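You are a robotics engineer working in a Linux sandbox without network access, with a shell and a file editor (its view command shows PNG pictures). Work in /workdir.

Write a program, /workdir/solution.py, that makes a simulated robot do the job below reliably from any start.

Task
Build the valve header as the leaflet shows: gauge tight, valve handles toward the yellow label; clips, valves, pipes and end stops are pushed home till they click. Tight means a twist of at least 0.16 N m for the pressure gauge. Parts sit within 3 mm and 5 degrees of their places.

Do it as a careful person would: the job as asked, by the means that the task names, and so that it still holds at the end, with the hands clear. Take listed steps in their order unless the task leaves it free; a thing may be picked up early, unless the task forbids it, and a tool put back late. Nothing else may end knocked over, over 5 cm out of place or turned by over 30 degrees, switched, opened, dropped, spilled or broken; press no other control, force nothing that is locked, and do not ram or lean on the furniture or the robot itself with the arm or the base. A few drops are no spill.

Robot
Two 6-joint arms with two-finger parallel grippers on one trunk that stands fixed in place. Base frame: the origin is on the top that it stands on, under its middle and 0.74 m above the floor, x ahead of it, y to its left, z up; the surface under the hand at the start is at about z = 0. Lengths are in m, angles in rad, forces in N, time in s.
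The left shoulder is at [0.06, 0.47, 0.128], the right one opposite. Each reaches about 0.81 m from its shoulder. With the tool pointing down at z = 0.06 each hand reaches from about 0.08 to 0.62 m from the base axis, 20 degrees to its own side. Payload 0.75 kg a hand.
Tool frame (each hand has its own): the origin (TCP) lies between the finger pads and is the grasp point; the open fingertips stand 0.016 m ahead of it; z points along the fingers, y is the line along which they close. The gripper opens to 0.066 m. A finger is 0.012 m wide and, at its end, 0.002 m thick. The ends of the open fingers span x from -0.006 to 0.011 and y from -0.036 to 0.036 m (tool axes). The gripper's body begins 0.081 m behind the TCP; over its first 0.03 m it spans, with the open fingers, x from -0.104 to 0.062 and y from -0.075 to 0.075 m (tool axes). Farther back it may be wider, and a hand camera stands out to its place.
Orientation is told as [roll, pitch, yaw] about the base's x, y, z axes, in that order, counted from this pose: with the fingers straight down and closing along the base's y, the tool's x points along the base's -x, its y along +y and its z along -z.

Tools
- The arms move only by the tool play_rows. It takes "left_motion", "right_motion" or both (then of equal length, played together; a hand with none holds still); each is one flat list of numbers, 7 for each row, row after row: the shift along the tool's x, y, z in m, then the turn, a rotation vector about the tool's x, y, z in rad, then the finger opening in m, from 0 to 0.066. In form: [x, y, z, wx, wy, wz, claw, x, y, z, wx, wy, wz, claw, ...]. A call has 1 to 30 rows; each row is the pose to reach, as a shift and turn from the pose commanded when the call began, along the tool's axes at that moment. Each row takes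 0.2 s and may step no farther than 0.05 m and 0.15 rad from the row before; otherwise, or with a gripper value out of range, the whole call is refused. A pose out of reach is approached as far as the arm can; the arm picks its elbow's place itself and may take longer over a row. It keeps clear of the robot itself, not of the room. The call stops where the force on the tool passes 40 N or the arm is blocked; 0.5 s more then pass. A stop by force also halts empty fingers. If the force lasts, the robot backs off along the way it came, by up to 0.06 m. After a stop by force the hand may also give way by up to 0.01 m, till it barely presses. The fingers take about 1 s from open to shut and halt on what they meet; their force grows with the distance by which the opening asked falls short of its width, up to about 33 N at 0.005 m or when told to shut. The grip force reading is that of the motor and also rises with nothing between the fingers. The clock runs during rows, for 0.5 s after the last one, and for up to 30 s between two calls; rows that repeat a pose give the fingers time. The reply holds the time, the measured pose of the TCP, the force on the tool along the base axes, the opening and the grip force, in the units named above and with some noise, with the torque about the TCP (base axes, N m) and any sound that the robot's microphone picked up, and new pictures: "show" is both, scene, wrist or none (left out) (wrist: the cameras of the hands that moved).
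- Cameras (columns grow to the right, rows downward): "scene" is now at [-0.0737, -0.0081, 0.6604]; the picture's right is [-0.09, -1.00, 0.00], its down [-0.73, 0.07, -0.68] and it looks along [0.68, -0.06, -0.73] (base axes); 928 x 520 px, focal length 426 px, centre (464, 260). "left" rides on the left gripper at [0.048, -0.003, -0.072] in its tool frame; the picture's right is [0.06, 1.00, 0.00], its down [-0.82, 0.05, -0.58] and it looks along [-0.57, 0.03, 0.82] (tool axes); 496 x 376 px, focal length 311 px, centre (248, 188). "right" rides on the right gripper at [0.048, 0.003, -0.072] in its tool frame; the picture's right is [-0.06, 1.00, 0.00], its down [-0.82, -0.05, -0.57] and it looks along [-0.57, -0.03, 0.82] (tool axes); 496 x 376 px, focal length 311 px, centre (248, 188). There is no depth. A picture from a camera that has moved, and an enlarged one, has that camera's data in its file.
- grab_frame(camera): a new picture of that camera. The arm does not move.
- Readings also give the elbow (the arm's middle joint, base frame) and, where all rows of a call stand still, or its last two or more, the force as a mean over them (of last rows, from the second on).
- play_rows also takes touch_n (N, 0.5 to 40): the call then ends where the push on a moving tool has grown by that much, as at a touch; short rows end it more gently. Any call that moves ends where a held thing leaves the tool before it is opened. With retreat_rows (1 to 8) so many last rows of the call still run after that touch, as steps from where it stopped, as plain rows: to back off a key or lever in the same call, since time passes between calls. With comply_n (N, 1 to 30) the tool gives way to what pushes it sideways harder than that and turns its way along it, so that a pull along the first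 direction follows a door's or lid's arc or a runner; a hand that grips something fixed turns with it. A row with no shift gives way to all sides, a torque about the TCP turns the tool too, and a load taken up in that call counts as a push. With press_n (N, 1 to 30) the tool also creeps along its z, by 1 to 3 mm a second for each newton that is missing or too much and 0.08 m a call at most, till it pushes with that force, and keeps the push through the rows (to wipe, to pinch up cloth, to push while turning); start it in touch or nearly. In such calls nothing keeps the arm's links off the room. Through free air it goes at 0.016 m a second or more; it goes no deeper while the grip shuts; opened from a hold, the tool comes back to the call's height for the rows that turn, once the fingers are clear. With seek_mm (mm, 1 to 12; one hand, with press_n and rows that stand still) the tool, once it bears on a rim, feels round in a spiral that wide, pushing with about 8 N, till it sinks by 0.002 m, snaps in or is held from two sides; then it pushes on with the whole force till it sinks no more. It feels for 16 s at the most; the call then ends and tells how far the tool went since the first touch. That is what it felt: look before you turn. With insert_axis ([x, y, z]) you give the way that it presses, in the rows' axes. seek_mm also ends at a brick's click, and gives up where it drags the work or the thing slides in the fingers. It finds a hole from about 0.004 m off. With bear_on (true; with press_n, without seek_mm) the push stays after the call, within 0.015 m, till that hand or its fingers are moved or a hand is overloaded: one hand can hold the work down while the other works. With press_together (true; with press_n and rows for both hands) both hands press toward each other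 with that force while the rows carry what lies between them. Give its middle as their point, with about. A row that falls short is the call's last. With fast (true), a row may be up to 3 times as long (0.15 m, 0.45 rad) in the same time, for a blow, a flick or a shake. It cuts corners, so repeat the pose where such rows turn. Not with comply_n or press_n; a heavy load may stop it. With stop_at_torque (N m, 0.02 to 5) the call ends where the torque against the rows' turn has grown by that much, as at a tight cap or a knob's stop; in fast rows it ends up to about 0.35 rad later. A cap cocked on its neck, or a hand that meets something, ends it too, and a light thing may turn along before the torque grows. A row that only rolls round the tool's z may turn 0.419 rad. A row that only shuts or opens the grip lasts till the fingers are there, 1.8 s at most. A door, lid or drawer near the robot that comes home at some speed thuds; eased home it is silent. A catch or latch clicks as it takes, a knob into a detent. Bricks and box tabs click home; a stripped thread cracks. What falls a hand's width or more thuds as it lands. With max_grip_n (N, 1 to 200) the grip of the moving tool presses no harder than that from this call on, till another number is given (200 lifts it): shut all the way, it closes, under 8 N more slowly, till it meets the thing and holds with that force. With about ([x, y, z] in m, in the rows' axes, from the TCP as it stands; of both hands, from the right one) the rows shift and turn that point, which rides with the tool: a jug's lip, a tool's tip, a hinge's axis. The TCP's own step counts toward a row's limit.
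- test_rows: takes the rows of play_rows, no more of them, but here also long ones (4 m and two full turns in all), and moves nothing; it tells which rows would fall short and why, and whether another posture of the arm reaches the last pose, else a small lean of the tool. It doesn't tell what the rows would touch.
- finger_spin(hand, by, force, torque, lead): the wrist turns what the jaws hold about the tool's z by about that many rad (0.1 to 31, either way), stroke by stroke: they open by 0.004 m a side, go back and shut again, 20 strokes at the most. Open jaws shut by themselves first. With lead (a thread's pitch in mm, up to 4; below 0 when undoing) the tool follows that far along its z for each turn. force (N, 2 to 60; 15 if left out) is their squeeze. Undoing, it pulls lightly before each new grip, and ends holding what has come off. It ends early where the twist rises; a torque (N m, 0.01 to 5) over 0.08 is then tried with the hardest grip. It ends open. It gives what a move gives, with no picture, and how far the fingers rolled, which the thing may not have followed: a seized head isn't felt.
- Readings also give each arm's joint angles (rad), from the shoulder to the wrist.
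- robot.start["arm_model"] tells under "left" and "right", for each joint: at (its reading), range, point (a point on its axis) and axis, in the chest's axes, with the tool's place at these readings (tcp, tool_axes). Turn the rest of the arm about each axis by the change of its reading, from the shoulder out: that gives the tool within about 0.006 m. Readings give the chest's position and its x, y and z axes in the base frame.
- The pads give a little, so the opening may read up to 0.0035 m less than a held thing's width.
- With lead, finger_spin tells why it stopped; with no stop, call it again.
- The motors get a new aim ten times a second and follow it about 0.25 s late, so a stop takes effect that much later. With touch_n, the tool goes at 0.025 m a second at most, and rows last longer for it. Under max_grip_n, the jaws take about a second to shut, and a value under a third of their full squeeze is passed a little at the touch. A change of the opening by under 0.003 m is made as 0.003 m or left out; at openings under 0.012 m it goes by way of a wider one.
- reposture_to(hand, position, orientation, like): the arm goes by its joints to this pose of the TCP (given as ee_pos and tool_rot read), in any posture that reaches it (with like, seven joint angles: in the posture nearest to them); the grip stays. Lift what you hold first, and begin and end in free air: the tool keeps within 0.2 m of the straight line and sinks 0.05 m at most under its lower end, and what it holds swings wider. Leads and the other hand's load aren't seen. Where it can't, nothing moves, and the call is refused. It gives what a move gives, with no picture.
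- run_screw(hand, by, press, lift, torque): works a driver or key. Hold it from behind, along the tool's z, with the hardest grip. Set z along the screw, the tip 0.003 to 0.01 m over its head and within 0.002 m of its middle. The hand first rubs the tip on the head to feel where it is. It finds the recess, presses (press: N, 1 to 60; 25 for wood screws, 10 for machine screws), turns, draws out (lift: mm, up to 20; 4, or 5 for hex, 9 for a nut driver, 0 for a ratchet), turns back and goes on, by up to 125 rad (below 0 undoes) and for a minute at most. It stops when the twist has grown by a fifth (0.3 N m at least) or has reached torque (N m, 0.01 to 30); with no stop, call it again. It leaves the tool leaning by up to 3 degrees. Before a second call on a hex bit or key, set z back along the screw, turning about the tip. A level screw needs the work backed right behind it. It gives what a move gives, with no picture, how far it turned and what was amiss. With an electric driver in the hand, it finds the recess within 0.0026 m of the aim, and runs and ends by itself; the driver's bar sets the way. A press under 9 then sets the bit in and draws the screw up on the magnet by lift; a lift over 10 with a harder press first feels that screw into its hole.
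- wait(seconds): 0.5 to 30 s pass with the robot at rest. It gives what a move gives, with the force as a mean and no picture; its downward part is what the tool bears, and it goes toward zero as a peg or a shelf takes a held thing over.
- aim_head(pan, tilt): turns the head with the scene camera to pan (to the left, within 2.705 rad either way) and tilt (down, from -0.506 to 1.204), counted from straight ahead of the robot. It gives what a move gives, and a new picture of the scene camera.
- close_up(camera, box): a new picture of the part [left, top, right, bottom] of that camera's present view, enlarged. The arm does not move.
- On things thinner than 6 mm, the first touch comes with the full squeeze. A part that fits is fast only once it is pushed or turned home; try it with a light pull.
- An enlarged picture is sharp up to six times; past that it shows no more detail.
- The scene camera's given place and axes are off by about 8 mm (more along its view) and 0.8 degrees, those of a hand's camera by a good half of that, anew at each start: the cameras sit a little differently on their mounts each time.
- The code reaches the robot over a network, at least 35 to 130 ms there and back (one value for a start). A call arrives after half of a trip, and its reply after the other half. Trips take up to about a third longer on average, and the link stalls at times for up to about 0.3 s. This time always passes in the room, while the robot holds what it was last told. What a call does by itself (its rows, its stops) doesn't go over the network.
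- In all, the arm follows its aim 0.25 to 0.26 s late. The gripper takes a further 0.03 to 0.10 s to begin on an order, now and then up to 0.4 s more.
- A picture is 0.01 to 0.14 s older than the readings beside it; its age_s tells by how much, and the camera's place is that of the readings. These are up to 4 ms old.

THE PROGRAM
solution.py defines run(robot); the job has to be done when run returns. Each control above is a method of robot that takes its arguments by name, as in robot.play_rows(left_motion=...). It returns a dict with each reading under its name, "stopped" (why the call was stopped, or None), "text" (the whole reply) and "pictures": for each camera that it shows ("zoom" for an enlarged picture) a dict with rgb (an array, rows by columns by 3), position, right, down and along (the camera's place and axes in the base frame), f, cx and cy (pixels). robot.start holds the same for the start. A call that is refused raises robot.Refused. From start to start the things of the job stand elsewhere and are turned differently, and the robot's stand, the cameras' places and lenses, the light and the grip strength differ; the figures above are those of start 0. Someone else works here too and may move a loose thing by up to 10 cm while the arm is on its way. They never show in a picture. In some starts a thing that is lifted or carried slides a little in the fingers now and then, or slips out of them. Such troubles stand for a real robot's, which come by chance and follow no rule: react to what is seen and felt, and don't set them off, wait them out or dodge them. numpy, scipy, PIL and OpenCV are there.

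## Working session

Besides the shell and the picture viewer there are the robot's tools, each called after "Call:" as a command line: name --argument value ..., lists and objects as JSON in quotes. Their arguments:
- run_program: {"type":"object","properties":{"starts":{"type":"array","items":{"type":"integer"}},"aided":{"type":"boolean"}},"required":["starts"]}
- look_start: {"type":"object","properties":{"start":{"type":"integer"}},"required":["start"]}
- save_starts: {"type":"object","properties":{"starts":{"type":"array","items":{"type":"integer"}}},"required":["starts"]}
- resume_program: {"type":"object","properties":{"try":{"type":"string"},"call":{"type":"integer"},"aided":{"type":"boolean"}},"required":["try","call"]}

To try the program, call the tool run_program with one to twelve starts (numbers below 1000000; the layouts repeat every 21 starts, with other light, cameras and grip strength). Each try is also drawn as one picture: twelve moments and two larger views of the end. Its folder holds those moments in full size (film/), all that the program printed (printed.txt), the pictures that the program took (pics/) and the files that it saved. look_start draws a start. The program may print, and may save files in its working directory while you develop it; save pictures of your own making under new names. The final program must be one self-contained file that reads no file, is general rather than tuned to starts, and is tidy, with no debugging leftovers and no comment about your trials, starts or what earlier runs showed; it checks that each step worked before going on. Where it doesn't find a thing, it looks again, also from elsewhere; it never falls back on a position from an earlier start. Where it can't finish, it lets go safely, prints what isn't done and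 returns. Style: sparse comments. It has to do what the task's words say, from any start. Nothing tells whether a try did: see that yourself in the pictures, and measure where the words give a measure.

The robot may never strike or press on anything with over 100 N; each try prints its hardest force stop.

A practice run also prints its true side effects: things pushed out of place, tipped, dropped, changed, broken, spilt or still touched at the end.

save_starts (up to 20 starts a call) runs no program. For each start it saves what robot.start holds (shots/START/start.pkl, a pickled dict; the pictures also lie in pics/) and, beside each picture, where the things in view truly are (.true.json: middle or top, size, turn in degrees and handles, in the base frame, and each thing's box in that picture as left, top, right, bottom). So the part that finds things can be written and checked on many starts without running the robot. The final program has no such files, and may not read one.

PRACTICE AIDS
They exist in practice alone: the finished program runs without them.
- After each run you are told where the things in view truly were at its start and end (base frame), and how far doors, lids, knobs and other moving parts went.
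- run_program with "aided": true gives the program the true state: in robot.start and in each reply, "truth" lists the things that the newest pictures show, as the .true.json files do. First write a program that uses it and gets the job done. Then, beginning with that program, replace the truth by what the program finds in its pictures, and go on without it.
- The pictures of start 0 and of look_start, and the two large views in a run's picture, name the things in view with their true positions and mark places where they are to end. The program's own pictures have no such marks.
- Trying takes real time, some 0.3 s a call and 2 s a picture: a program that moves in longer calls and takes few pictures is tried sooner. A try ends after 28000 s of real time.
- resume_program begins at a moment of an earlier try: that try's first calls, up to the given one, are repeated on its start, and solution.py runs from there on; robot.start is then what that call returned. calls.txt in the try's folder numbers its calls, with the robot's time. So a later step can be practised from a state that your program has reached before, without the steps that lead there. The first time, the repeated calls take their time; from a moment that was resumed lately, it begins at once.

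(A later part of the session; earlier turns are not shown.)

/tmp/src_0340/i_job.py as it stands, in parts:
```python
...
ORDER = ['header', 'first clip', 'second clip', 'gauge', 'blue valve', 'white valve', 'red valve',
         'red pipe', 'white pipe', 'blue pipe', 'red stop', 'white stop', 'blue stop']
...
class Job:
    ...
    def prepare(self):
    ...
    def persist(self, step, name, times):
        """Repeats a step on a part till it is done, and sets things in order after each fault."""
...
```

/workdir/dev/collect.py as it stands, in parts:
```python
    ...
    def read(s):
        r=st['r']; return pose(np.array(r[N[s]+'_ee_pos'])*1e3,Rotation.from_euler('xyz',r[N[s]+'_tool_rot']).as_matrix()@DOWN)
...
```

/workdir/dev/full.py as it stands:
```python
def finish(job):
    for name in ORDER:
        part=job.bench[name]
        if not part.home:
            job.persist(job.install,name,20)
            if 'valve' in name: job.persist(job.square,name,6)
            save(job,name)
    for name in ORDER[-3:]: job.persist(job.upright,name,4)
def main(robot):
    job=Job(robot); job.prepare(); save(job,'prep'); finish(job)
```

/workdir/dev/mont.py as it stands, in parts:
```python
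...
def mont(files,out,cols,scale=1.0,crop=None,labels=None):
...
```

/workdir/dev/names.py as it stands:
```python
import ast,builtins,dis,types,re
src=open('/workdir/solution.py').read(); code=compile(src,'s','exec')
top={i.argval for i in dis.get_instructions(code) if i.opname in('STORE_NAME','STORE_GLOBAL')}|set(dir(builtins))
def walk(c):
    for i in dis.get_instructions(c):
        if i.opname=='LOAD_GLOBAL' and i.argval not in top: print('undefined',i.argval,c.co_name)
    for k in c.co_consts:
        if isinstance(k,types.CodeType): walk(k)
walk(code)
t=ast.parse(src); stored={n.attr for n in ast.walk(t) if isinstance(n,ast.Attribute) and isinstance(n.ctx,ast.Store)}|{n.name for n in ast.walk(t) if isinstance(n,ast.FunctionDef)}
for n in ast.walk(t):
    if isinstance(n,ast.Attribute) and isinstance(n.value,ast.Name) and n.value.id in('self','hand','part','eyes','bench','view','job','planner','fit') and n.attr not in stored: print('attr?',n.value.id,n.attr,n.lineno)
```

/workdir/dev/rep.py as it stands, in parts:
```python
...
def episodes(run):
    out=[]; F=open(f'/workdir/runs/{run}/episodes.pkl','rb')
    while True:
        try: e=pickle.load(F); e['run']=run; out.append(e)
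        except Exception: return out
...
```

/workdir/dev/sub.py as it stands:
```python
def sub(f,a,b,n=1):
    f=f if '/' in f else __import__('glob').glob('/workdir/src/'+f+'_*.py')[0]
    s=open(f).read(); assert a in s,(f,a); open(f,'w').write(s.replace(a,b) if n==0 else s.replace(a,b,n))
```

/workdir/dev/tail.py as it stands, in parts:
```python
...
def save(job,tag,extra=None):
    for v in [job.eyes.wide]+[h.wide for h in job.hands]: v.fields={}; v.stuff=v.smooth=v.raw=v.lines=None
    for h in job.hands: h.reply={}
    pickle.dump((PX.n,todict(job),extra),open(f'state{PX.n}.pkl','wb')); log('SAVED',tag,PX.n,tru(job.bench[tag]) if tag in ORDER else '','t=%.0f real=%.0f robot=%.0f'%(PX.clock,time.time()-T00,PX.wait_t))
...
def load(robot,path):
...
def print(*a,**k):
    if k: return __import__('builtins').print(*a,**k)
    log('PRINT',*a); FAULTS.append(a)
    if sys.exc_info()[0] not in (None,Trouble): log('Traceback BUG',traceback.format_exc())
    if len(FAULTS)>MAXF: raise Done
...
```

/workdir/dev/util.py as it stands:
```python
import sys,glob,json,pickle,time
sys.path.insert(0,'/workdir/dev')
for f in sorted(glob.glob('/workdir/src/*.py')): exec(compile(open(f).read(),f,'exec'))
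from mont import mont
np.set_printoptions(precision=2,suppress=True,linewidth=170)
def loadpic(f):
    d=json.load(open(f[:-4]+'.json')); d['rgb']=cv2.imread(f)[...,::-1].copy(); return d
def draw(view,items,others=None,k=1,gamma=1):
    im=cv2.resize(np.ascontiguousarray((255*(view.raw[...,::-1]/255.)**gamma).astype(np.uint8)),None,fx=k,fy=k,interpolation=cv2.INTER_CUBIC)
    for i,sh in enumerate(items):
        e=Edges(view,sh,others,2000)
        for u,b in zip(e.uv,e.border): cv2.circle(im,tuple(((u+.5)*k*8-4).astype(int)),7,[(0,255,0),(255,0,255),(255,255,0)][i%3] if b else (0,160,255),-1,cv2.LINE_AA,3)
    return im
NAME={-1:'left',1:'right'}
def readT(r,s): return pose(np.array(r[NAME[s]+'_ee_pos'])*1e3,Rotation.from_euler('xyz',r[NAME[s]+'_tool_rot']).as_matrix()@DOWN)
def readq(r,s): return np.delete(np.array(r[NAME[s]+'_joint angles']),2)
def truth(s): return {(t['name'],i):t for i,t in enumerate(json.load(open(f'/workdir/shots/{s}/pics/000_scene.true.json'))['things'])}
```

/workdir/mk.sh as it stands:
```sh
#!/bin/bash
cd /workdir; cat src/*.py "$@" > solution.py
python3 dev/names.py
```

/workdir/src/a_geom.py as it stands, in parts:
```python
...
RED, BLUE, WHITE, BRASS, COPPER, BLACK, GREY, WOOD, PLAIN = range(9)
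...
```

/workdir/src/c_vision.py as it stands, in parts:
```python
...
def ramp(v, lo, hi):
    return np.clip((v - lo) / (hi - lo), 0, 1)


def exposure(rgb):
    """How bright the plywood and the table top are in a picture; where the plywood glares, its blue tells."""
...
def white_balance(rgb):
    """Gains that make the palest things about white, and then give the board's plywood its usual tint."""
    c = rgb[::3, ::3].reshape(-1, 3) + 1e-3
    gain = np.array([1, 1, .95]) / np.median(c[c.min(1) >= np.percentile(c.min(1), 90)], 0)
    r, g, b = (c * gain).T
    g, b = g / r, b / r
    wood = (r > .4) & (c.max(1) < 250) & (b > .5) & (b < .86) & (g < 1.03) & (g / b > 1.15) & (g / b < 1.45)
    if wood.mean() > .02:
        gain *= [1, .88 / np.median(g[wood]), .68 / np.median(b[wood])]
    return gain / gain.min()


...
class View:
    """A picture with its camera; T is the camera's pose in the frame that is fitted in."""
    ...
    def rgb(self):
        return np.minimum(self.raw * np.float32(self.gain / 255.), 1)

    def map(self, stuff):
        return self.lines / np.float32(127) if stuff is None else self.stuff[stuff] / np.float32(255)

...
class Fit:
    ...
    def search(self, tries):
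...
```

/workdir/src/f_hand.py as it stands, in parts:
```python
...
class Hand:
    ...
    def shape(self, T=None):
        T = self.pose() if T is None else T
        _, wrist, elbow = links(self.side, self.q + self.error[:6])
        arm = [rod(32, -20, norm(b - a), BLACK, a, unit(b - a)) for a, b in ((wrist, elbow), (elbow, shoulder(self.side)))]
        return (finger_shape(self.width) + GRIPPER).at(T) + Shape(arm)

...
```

View /workdir/runs/066_start221/film.png

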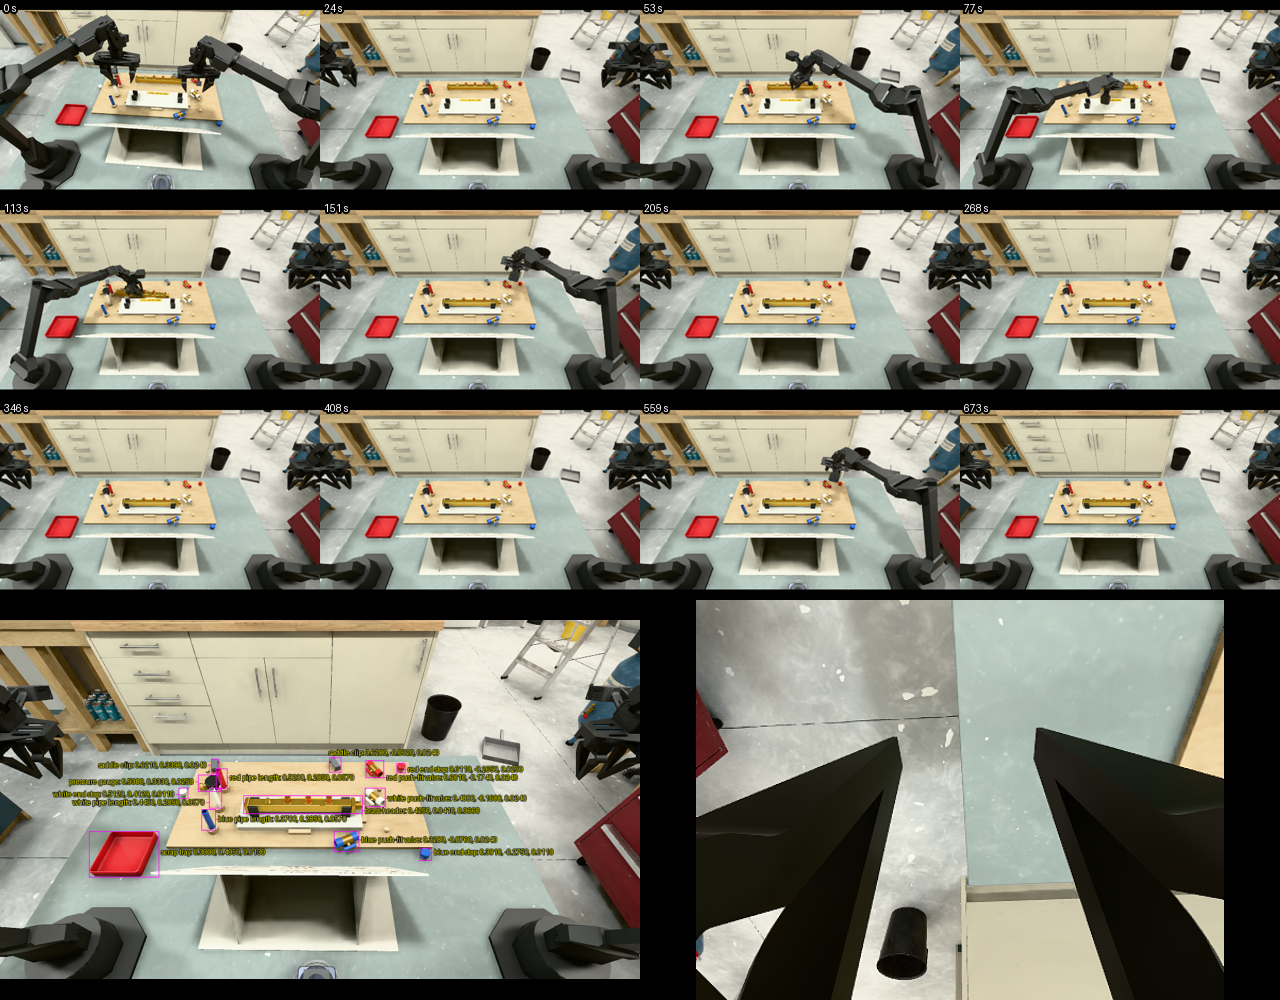

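```bash
cd /workdir && ls runs/066_start221/pics/*.png | xargs -n1 basename | tr '\n' ' ' | cut -c1-1400; cd runs/066_start221/pics; python3 /workdir/dev/mont.py /tmp/m.png 3 .5 $(ls *.png | sed -n '4,18p')
```

```text
000_left.png 000_right.png 000_scene.png 003_scene.png 004_zoom.png 005_zoom.png 006_zoom.png 007_zoom.png 009_zoom.png 010_zoom.png 011_zoom.png 013_zoom.png 014_zoom.png 015_zoom.png 017_zoom.png 018_zoom.png 019_zoom.png 022_left.png 024_left.png 027_left.png 031_right.png 034_right.png 036_right.png 042_left.png 043_zoom.png 046_left.png 047_zoom.png 057_zoom.png 058_zoom.png 059_zoom.png 062_left.png 063_zoom.png 065_left.png 066_zoom.png 071_zoom.png 073_zoom.png 074_left.png 077_zoom.png 078_zoom.png 080_zoom.png 081_zoom.png 083_zoom.png 084_zoom.png 092_zoom.png 093_zoom.png 094_zoom.png 098_right.png 099_zoom.png 103_zoom.png 104_zoom.png 105_zoom.png 108_right.png 109_zoom.png 111_zoom.png 112_zoom.png 113_zoom.png 117_right.png 118_zoom.png 122_zoom.png 123_zoom.png 124_zoom.png 128_right.png 129_zoom.png 133_zoom.png 134_zoom.png 135_zoom.png 137_right.png 138_zoom.png 141_zoom.png 142_zoom.png 143_zoom.png 145_right.png 146_zoom.png 149_zoom.png 150_zoom.png 151_zoom.png 153_right.png 154_zoom.png 157_zoom.png 158_zoom.png 159_zoom.png 161_right.png 162_zoom.png 165_zoom.png 166_zoom.png 167_zoom.png 170_right.png 171_zoom.png 175_zoom.png 176_zoom.png 177_zoom.png 179_right.png 180_zoom.png 183_zoom.png 184_zoom.png 185_zoom.png 187_right.png 188_zoom.png 191_zoom.png 192_zoom.png 193_zoom.png 195_right.png 196_zoom.png 198_zoom.png 199_zoom.png 200_zoom.png 204_
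```

View /tmp/m.png

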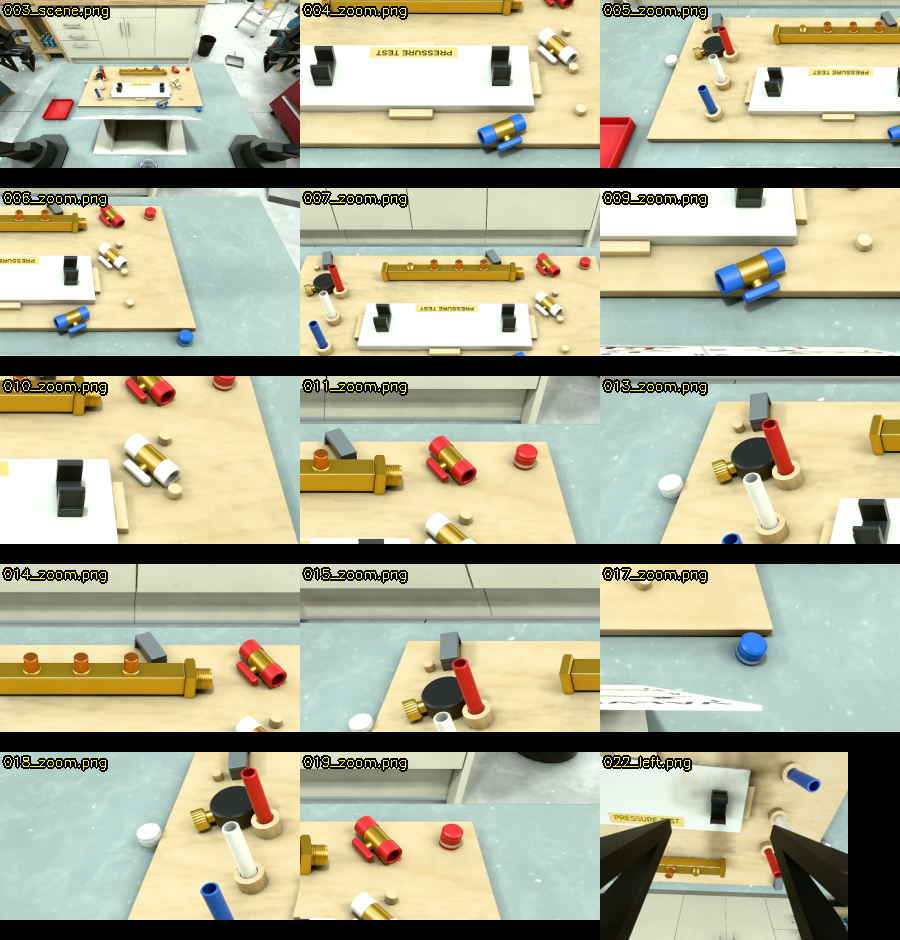

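```bash
cd /workdir/runs/066_start221/pics; python3 /workdir/dev/mont.py /tmp/m.png 3 .8 092_zoom.png 093_zoom.png 094_zoom.png 098_right.png 099_zoom.png 105_zoom.png 108_right.png 109_zoom.png 113_zoom.png 117_right.png 118_zoom.png 129_zoom.png; cat /workdir/dev/mont.py | head -20
```

```text
import sys, cv2, numpy as np
FIT=__name__=='__main__'
def mont(files,out,cols,scale=1.0,crop=None,labels=None):
    import os; ims=[]; files=[f for f in files if not isinstance(f,str) or os.path.exists(f)]
    for i,f in enumerate(files):
        im=cv2.imread(f) if isinstance(f,str) else f.copy()
        if crop: im=im[crop[1]:crop[3],crop[0]:crop[2]]
        im=cv2.resize(im,None,fx=scale,fy=scale,interpolation=cv2.INTER_AREA if scale<1 else cv2.INTER_CUBIC)
        if scale>0 and im.shape[1]>scale*620: im=cv2.resize(im,None,fx=scale*600/im.shape[1],fy=scale*600/im.shape[1],interpolation=cv2.INTER_AREA) if isinstance(f,str) and FIT else im
        t=labels[i] if labels else (f[-22:] if isinstance(f,str) else str(i))
        cv2.putText(im,t,(3,14),0,0.45,(0,0,0),3); cv2.putText(im,t,(3,14),0,0.45,(0,255,255),1)
        ims.append(im)
    h=max(i.shape[0] for i in ims); w=max(i.shape[1] for i in ims)
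    rows=(len(ims)+cols-1)//cols
    M=np.zeros((rows*h,cols*w,3),np.uint8)
    for k,im in enumerate(ims):
        M[k//cols*h:k//cols*h+im.shape[0],k%cols*w:k%cols*w+im.shape[1]]=im
    cv2.imwrite(out,M)
if __name__=='__main__':
    mont(sys.argv[4:],sys.argv[1],int(sys.argv[2]),float(sys.argv[3]))
```

View /tmp/m.png

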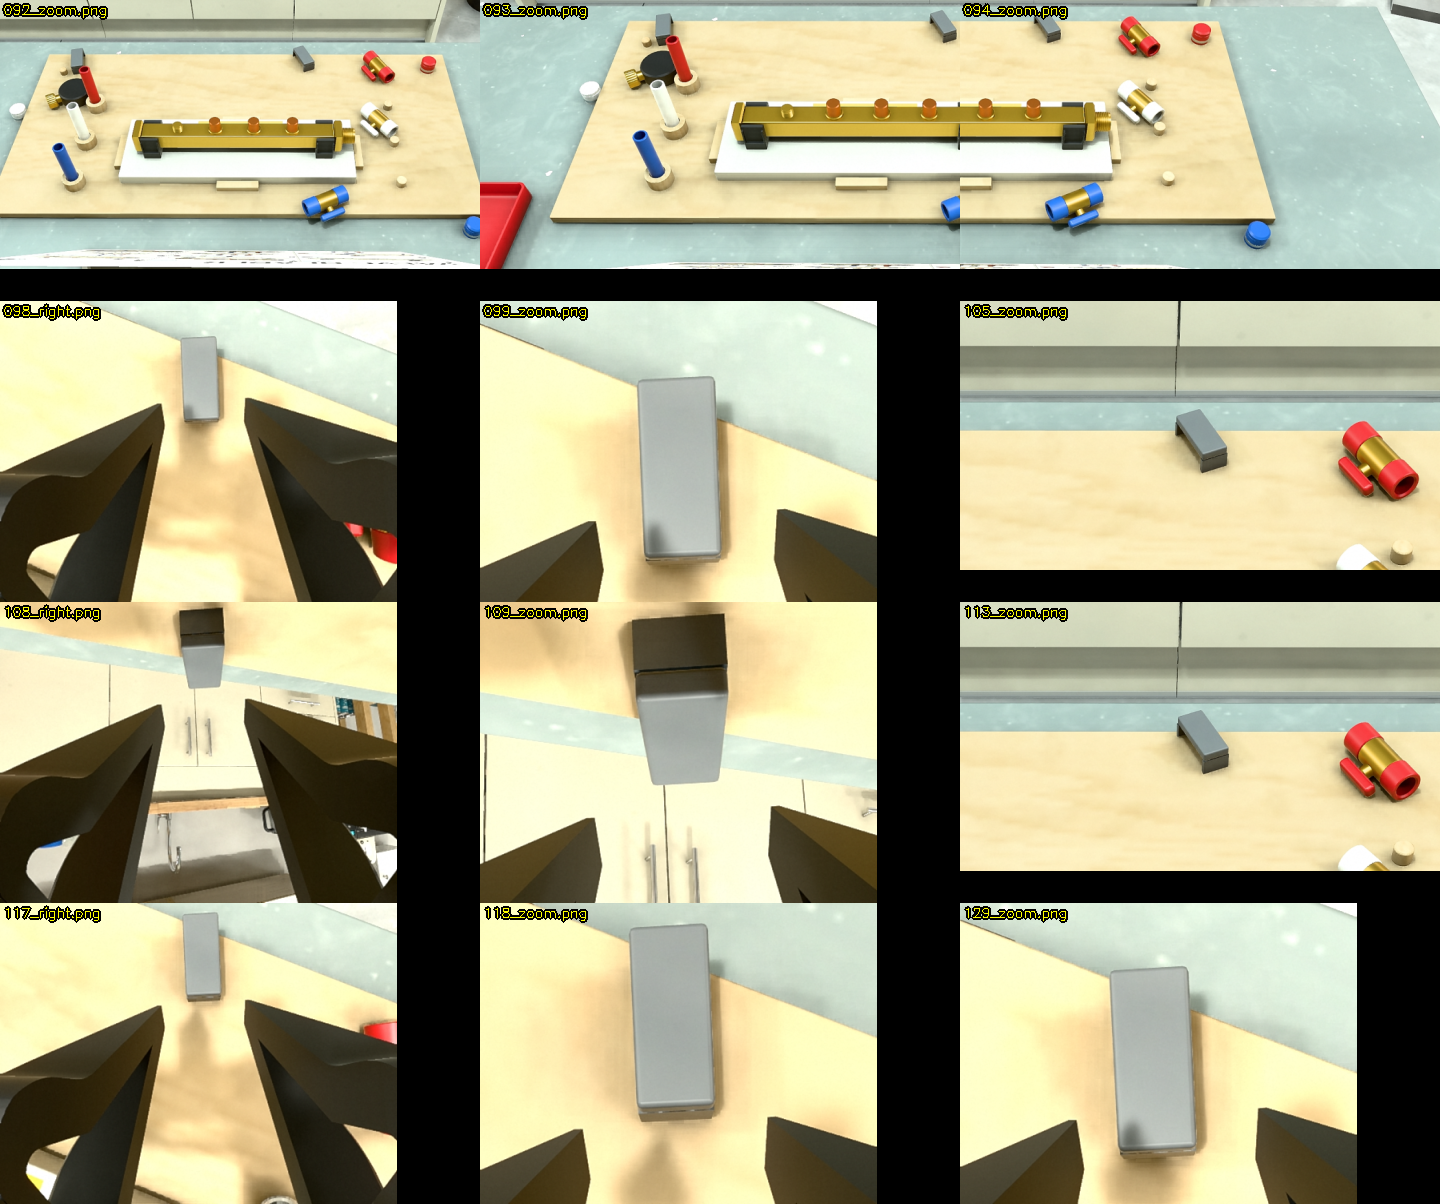

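```bash
cd /workdir && cat > /tmp/g.py <<'E'
exec(open('/workdir/dev/util.py').read())
d='/workdir/runs/066_start221/pics/'
gain=white_balance(np.concatenate([loadpic(d+f'{n}_right.png')['rgb'] for n in ('031','034','036')])); print(gain)
ims=[]
for f,pt in (('099_zoom',(245,200)),('109_zoom',(250,170)),('118_zoom',(240,140)),('098_right',(250,90))):
    v=View(loadpic(d+f+'.png'),gain); rgb=v.rgb(); c=rgb[pt[1]-5:pt[1]+5,pt[0]-5:pt[0]+5].mean((0,1))
    print(f,'level',exposure(cv2.GaussianBlur(rgb,(0,0),.8)),'clip',c,'raw',v.raw[pt[1],pt[0]],'wood',v.raw[pt[1]+60,pt[0]+120],rgb[pt[1]+60,pt[0]+120],'grey',v.map(GREY)[pt[1],pt[0]], 'green',np.log(c[1]**2/c[0]/c[2])/2,'cool',np.log(c[2]/c[0]))
    ims+=[(rgb[...,::-1]*255).astype(np.uint8),cv2.cvtColor(v.stuff[GREY],cv2.COLOR_GRAY2BGR)]
mont(ims,'/tmp/m.png',4,.7)
E
python3 /tmp/g.py; ls dev/*.py dev/*.pkl dev/*.npz 2>/dev/null | tr '\n' ' '
```

```text
[1.18 1.08 1.  ]
099_zoom level 1.0976585 clip [0.84 0.8  0.71] raw [181 187 182] wood [255 255 193] [1.   1.   0.76] grey 0.0 green 0.030198475 cool -0.16067189
109_zoom level 1.1080261 clip [0.76 0.72 0.64] raw [164 171 165] wood [255 255 218] [1.   1.   0.85] grey 0.0 green 0.02978061 cool -0.16152042
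118_zoom level 0.97548807 clip [0.76 0.73 0.65] raw [165 171 165] wood [254 241 179] [1.  1.  0.7] grey 0.0 green 0.030187588 cool -0.15829179
098_right level 1.049772 clip [0.84 0.8  0.71] raw [184 190 184] wood [59 58 42] [0.27 0.25 0.16] grey 0.0 green 0.031064028 cool -0.16441704
dev/base0.py dev/bias.pkl dev/bias.py dev/chain.py dev/collect.py dev/fb.py dev/fin.py dev/full.py dev/geo.py dev/geo2.py dev/geo3.py dev/geo4.py dev/geo5.py dev/hp.py dev/hq.py dev/land.py dev/layout.py dev/mont.py dev/moves.py dev/names.py dev/plot.py dev/rep.py dev/sp.py dev/st.py dev/sub.py dev/t.py dev/t2.py dev/t3.py dev/tail.py dev/taps.py dev/util.py dev/x.py 
```

View /tmp/m.png

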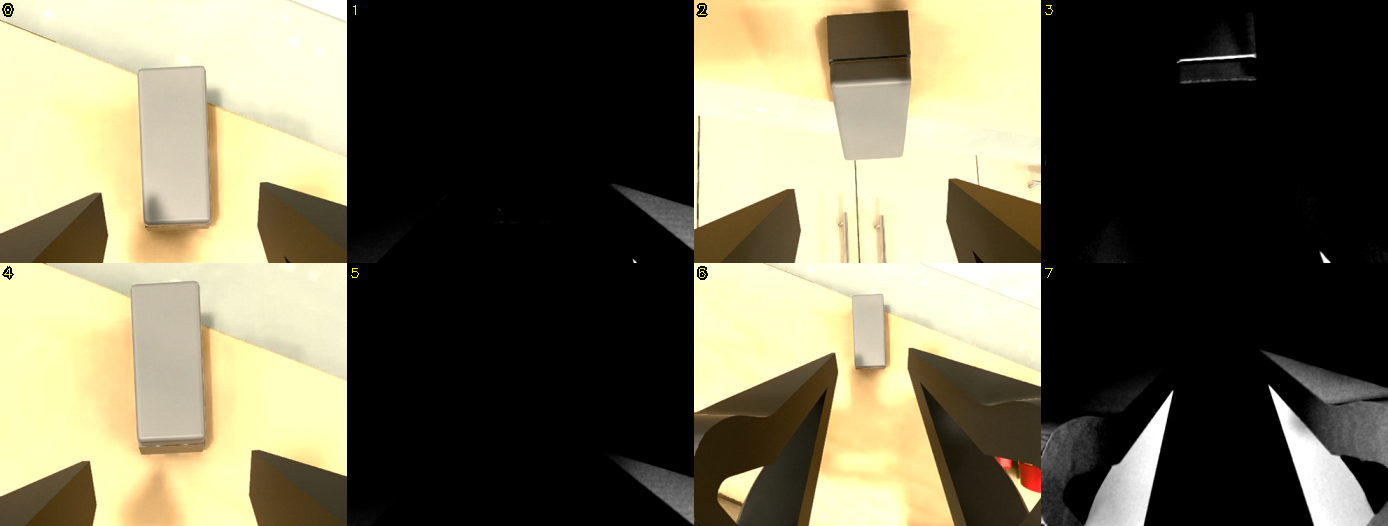

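```bash
cd /workdir && cat > /tmp/g.py <<'E'
exec(open('/workdir/dev/util.py').read())
d='/workdir/runs/066_start221/pics/'
ims=[]
for ns,h in ((('031','034','036'),'right'),(('022','024','027'),'left')):
    rgb=np.concatenate([loadpic(d+f'{n}_{h}.png')['rgb'] for n in ns],1)
    c = rgb[::3, ::3].reshape(-1, 3) + 1e-3
    pale=c.min(1) >= np.percentile(c.min(1), 90)
    gain = np.array([1, 1, .95]) / np.median(c[pale], 0); print('pale',np.median(c[pale],0),gain/gain.min())
    r, g, b = (c * gain).T
    g, b = g / r, b / r
    wood = (r > .4) & (c.max(1) < 250) & (b > .5) & (b < .86) & (g < 1.03) & (g / b > 1.15) & (g / b < 1.45)
    print(wood.mean(),np.median(c[wood],0),np.median(g[wood]),np.median(b[wood]),white_balance(rgb))
    ims+=[rgb[...,::-1], cv2.resize(np.dstack([wood.reshape(rgb[::3,::3].shape[:2])*255,pale.reshape(rgb[::3,::3].shape[:2])*255,0*wood.reshape(rgb[::3,::3].shape[:2])]).astype(np.uint8),rgb.shape[1::-1])]
mont(ims,'/tmp/m.png',1,.75)
E
python3 /tmp/g.py
```

```text
pale [255. 255. 255.] [1.05 1.05 1.  ]
0.058179723502304145 [213. 199. 161.] 0.958333506943721 0.76078916684993 [1.18 1.08 1.  ]
pale [239. 250. 239.] [1.05 1.01 1.  ]
0.2664330517153098 [222. 211. 165.] 0.8922672171930327 0.693776996775947 [1.07 1.01 1.  ]
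```

View /tmp/m.png

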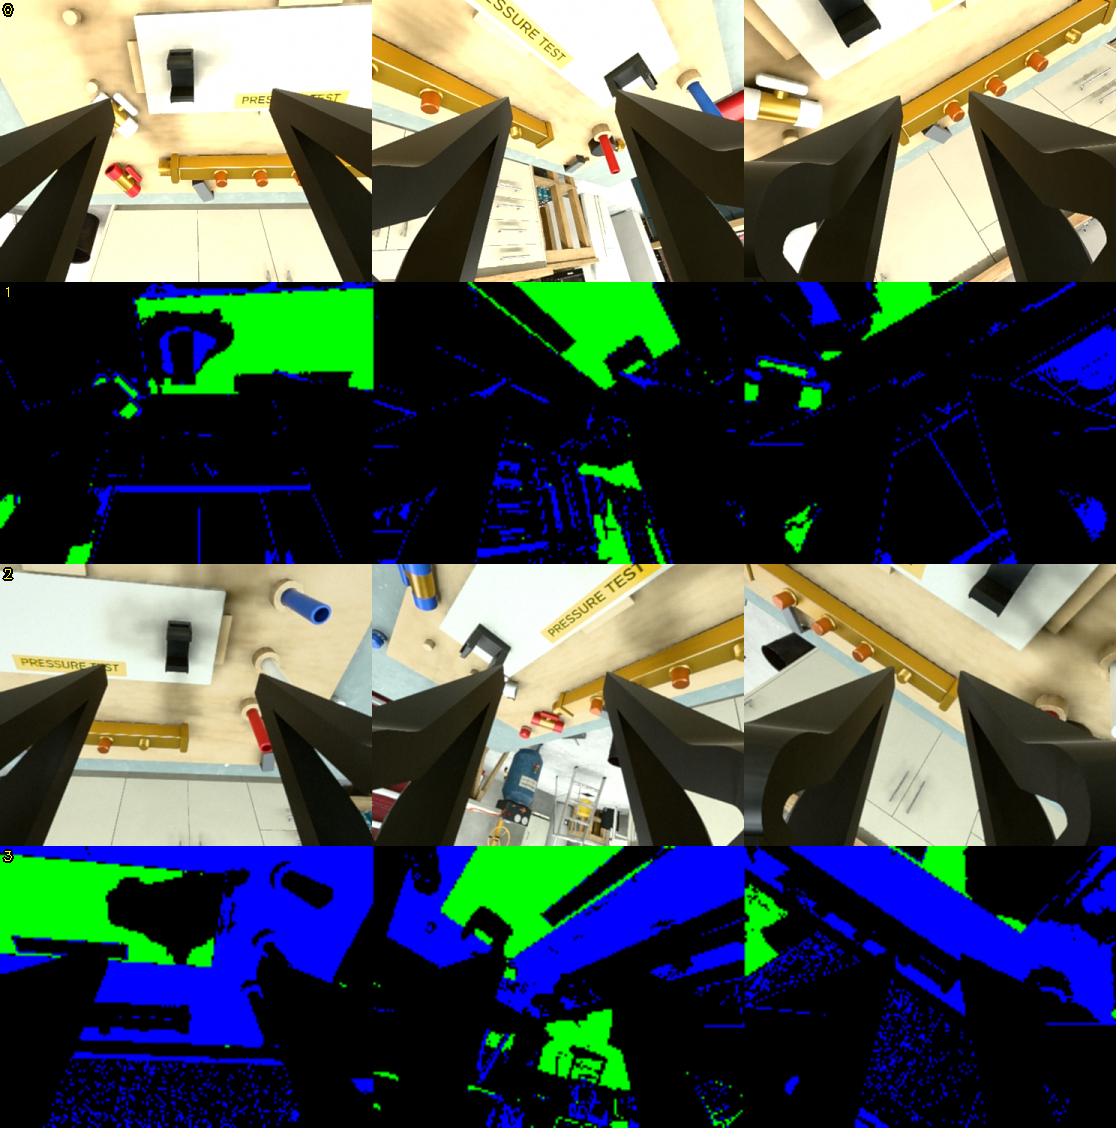

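```bash
cd /workdir && cat > /tmp/g.py <<'E'
exec(open('/workdir/dev/rep.py').read())
import re
seen={}
for d in sorted(glob.glob('/workdir/runs/0*/'),reverse=True):
    st=int(re.search(r'start(\d+)',d).group(1))
    if st in seen: continue
    f={h:sorted(x for x in glob.glob(d+f'pics/0[0-4]?_{h}.png') if '000_' not in x)[:3] for h in ('left','right')}
    if int(d.split('/')[-2][:3])<25 or any(len(v)<3 for v in f.values()) or int(os.path.basename(f['left'][0])[:3])<12: continue
    seen[st]=f
pickle.dump(seen,open('/tmp/cal.pkl','wb'))
print(len(seen))
rows=[]
for st,f in seen.items():
    for h in f:
        rgb=np.concatenate([loadpic(x)['rgb'] for x in f[h]])
        c = rgb[::3, ::3].reshape(-1, 3) + 1e-3
        pale=np.median(c[c.min(1) >= np.percentile(c.min(1), 90)],0)
        g=white_balance(rgb); rows.append((np.mean(c.max(1)>=250),st,h,pale,g/g[1]))
rows.sort(key=lambda r:-r[0])
for r in rows[:22]: print('%.2f'%r[0],*r[1:])
G=np.array([r[4] for r in rows if r[0]<.2]); print(len(G),len(rows),G.mean(0),G.std(0),G.min(0),G.max(0))
E
python3 /tmp/g.py
```

```text
68
0.45 221 right [255. 255. 255.] [1.09 1.   0.92]
0.31 18 left [255. 254. 237.] [0.92 1.   1.03]
0.23 110 left [255. 255. 255.] [1.03 1.   0.97]
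0.20 9 right [255. 254. 236.] [0.91 1.   1.05]
0.20 62 left [255. 255. 254.] [1.04 1.   0.96]
0.19 72 right [255. 251. 228.] [0.96 1.   1.06]
0.19 78 left [255. 250. 233.] [0.96 1.   1.03]
0.18 71 left [255. 255. 254.] [1.02 1.   0.96]
0.18 19 left [255. 255. 254.] [1.04 1.   0.99]
0.17 18 right [255. 255. 253.] [1.03 1.   0.97]
0.17 123 right [255. 255. 255.] [1.03 1.   0.97]
0.16 223 right [254. 255. 254.] [1.05 1.   0.98]
0.16 46 right [254. 254. 253.] [1.01 1.   0.97]
0.16 62 right [255. 254. 241.] [0.97 1.   1.02]
0.15 61 right [254. 253. 230.] [0.98 1.   1.05]
0.15 52 right [253. 253. 239.] [1.   1.   0.99]
0.15 73 left [254. 253. 237.] [0.99 1.   1.02]
0.14 0 right [255. 255. 248.] [0.99 1.   0.99]
0.14 59 left [254. 254. 244.] [1.01 1.   1.  ]
0.14 1 left [255. 254. 251.] [1.   1.   0.99]
0.13 0 left [254. 254. 247.] [1.01 1.   0.99]
0.13 1057 right [254. 255. 238.] [1.04 1.   1.03]
132 136 [1.01 1.   1.  ] [0.03 0.   0.03] [0.94 1.   0.92] [1.1  1.   1.11]
```

```bash
cd /workdir && cat > /tmp/g.py <<'E'
exec(open('/workdir/dev/rep.py').read())
seen=pickle.load(open('/tmp/cal.pkl','rb'))
rows=[]
def st_(rgb):
    c = rgb[::3, ::3].reshape(-1, 3) + 1e-3
    pale=np.median(c[c.min(1) >= np.percentile(c.min(1), 90)], 0)
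    gain = np.array([1, 1, .95]) / pale
    r, g, b = (c * gain).T
    g, b = g / r, b / r
    wood = (r > .4) & (b > .5) & (b < .86) & (g < 1.03) & (g / b > 1.15) & (g / b < 1.45)
    sound=wood&(c.max(1)<250)
    w=white_balance(rgb)
    return sound.sum()/wood.sum(),sound.mean(),pale,w/w[1]
for st,f in seen.items():
    for h in f: rows.append((*st_(np.concatenate([loadpic(x)['rgb'] for x in f[h]])),st,h))
    d=os.path.dirname(f['left'][0]); z=sorted(glob.glob(d+'/*_zoom.png'))[0]
    rows.append((*st_(loadpic(z)['rgb']),st,'scene '+z[-12:]))
rows.sort(key=lambda r:r[0])
for r in rows[:20]: print('%.2f %.2f'%r[:2],*r[2:])
G=np.array([r[3] for r in rows if 'scene' in r[5] and r[0]>.7]); print(len(G),G.mean(0),G.std(0),G.min(0),G.max(0))
E
python3 /tmp/g.py
```

```text
0.18 0.06 [255. 255. 255.] [1.09 1.   0.92] 221 right
0.33 0.07 [255. 255. 255.] [1.01 1.   1.04] 60 scene 004_zoom.png
0.39 0.19 [255. 255. 252.] [0.96 1.   1.  ] 1059 scene 004_zoom.png
0.41 0.12 [255. 254. 237.] [0.92 1.   1.03] 18 left
0.57 0.15 [255. 255. 255.] [1.03 1.   0.97] 110 left
0.59 0.15 [255. 255. 254.] [1.04 1.   0.96] 62 left
0.62 0.18 [255. 255. 255.] [0.99 1.   1.05] 49 scene 004_zoom.png
0.66 0.17 [255. 251. 228.] [0.96 1.   1.06] 72 right
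0.66 0.18 [255. 254. 236.] [0.91 1.   1.05] 9 right
0.67 0.20 [255. 250. 233.] [0.96 1.   1.03] 78 left
0.67 0.33 [255. 251. 232.] [0.94 1.   1.05] 78 scene 004_zoom.png
0.69 0.35 [255. 251. 234.] [0.97 1.   1.02] 88 scene 004_zoom.png
0.73 0.34 [255. 255. 222.] [0.93 1.   1.15] 1057 scene 004_zoom.png
0.73 0.34 [255. 255. 255.] [1.06 1.   1.  ] 221 scene 004_zoom.png
0.74 0.20 [254. 253. 230.] [0.98 1.   1.05] 61 right
0.74 0.24 [255. 255. 254.] [1.02 1.   0.96] 71 left
0.75 0.26 [255. 255. 254.] [1.04 1.   0.99] 19 left
0.76 0.21 [254. 255. 254.] [1.05 1.   0.98] 223 right
0.77 0.20 [253. 244. 232.] [0.97 1.   0.98] 56 left
0.77 0.22 [254. 254. 244.] [1.01 1.   1.  ] 59 left
63 [1.01 1.   1.  ] [0.04 0.   0.04] [0.81 1.   0.92] [1.09 1.   1.16]
```

```bash
cd /workdir && cat > /tmp/e.py <<'E'
exec(open('dev/sub.py').read())
sub('c','''    """Gains that make the palest things about white, and then give the board's plywood its usual tint."""''',
'''    """Gains that make the palest things about white and give the plywood its usual tint, as far as it does not glare."""''')
sub('c','''    wood = (r > .4) & (c.max(1) < 250) & (b > .5) & (b < .86) & (g < 1.03) & (g / b > 1.15) & (g / b < 1.45)
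    if wood.mean() > .02:
        gain *= [1, .88 / np.median(g[wood]), .68 / np.median(b[wood])]
    return gain / gain.min()
''','''    wood = (r > .4) & (b > .5) & (b < .86) & (g < 1.03) & (g / b > 1.15) & (g / b < 1.45)
    sound = wood & (c.max(1) < 250)
    if sound.mean() > .02:
        gain *= [1, .88 / np.median(g[sound]), .68 / np.median(b[sound])]
    return (gain / gain.min()) ** ramp((sound.sum() + 1) / (wood.sum() + 1), .15, .5)
''')
E
python3 /tmp/e.py
cat > /tmp/g.py <<'E'
exec(open('/workdir/dev/rep.py').read())
d='/workdir/runs/057_start1061/pics/'
z=sorted(glob.glob(d+'*_zoom.png'))
rgb=loadpic(z[0])['rgb']
c = rgb[::3, ::3].reshape(-1, 3) + 1e-3
print(np.median(c[c.min(1) >= np.percentile(c.min(1), 90)], 0), white_balance(rgb))
e=episodes('057_start1061')[1]; print(pickle.loads(e['head'])[0]['eyes']['gain'])
ims=[]
for f in z[:3]:
    v=View(loadpic(f),white_balance(rgb)); print(exposure(v.rgb())); ims+=[v.raw[...,::-1],cv2.cvtColor(v.stuff[GREY],cv2.COLOR_GRAY2BGR)]
mont(ims,'/tmp/m.png',2,.7)
E
python3 /tmp/g.py
cat > dev/x.py <<'E'
MAXF=4
def main(robot):
    job=Job(robot); job.prepare(); save(job,'prep')
    for name in ORDER[:3]: job.persist(job.install,name,20); save(job,name)
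E
```

```text
[255. 255. 255.] [1. 1. 1.]
[1.09 1.05 1.  ]
1.092129
1.0923913
1.1276413
```

View /tmp/m.png

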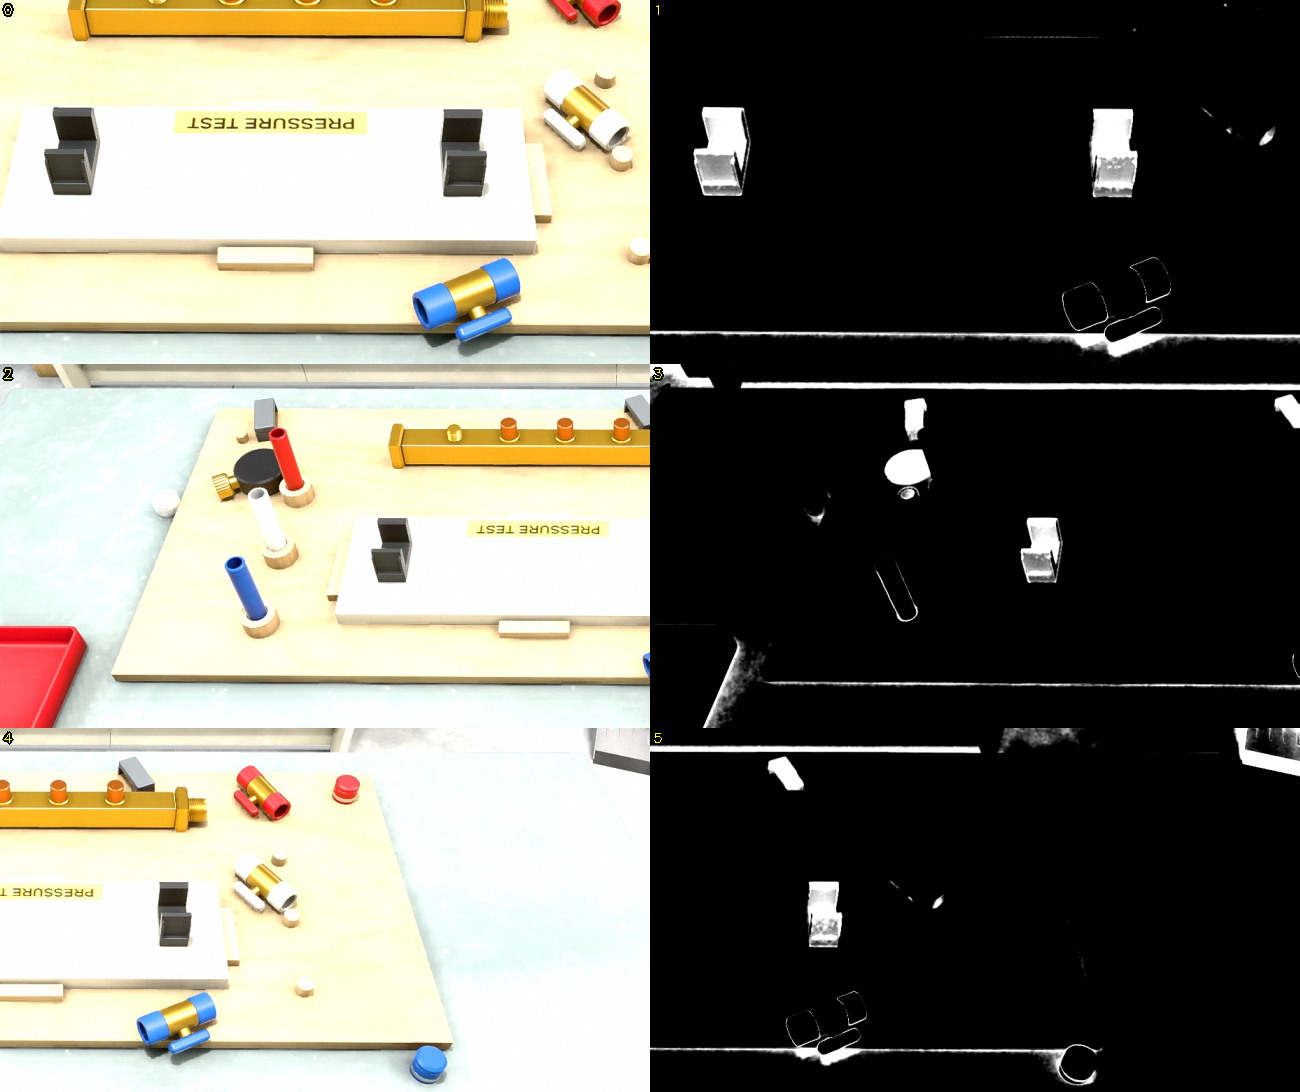

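```bash
cd /workdir && ./mk.sh dev/tail.py dev/full.py
```

```text
(no output)
```

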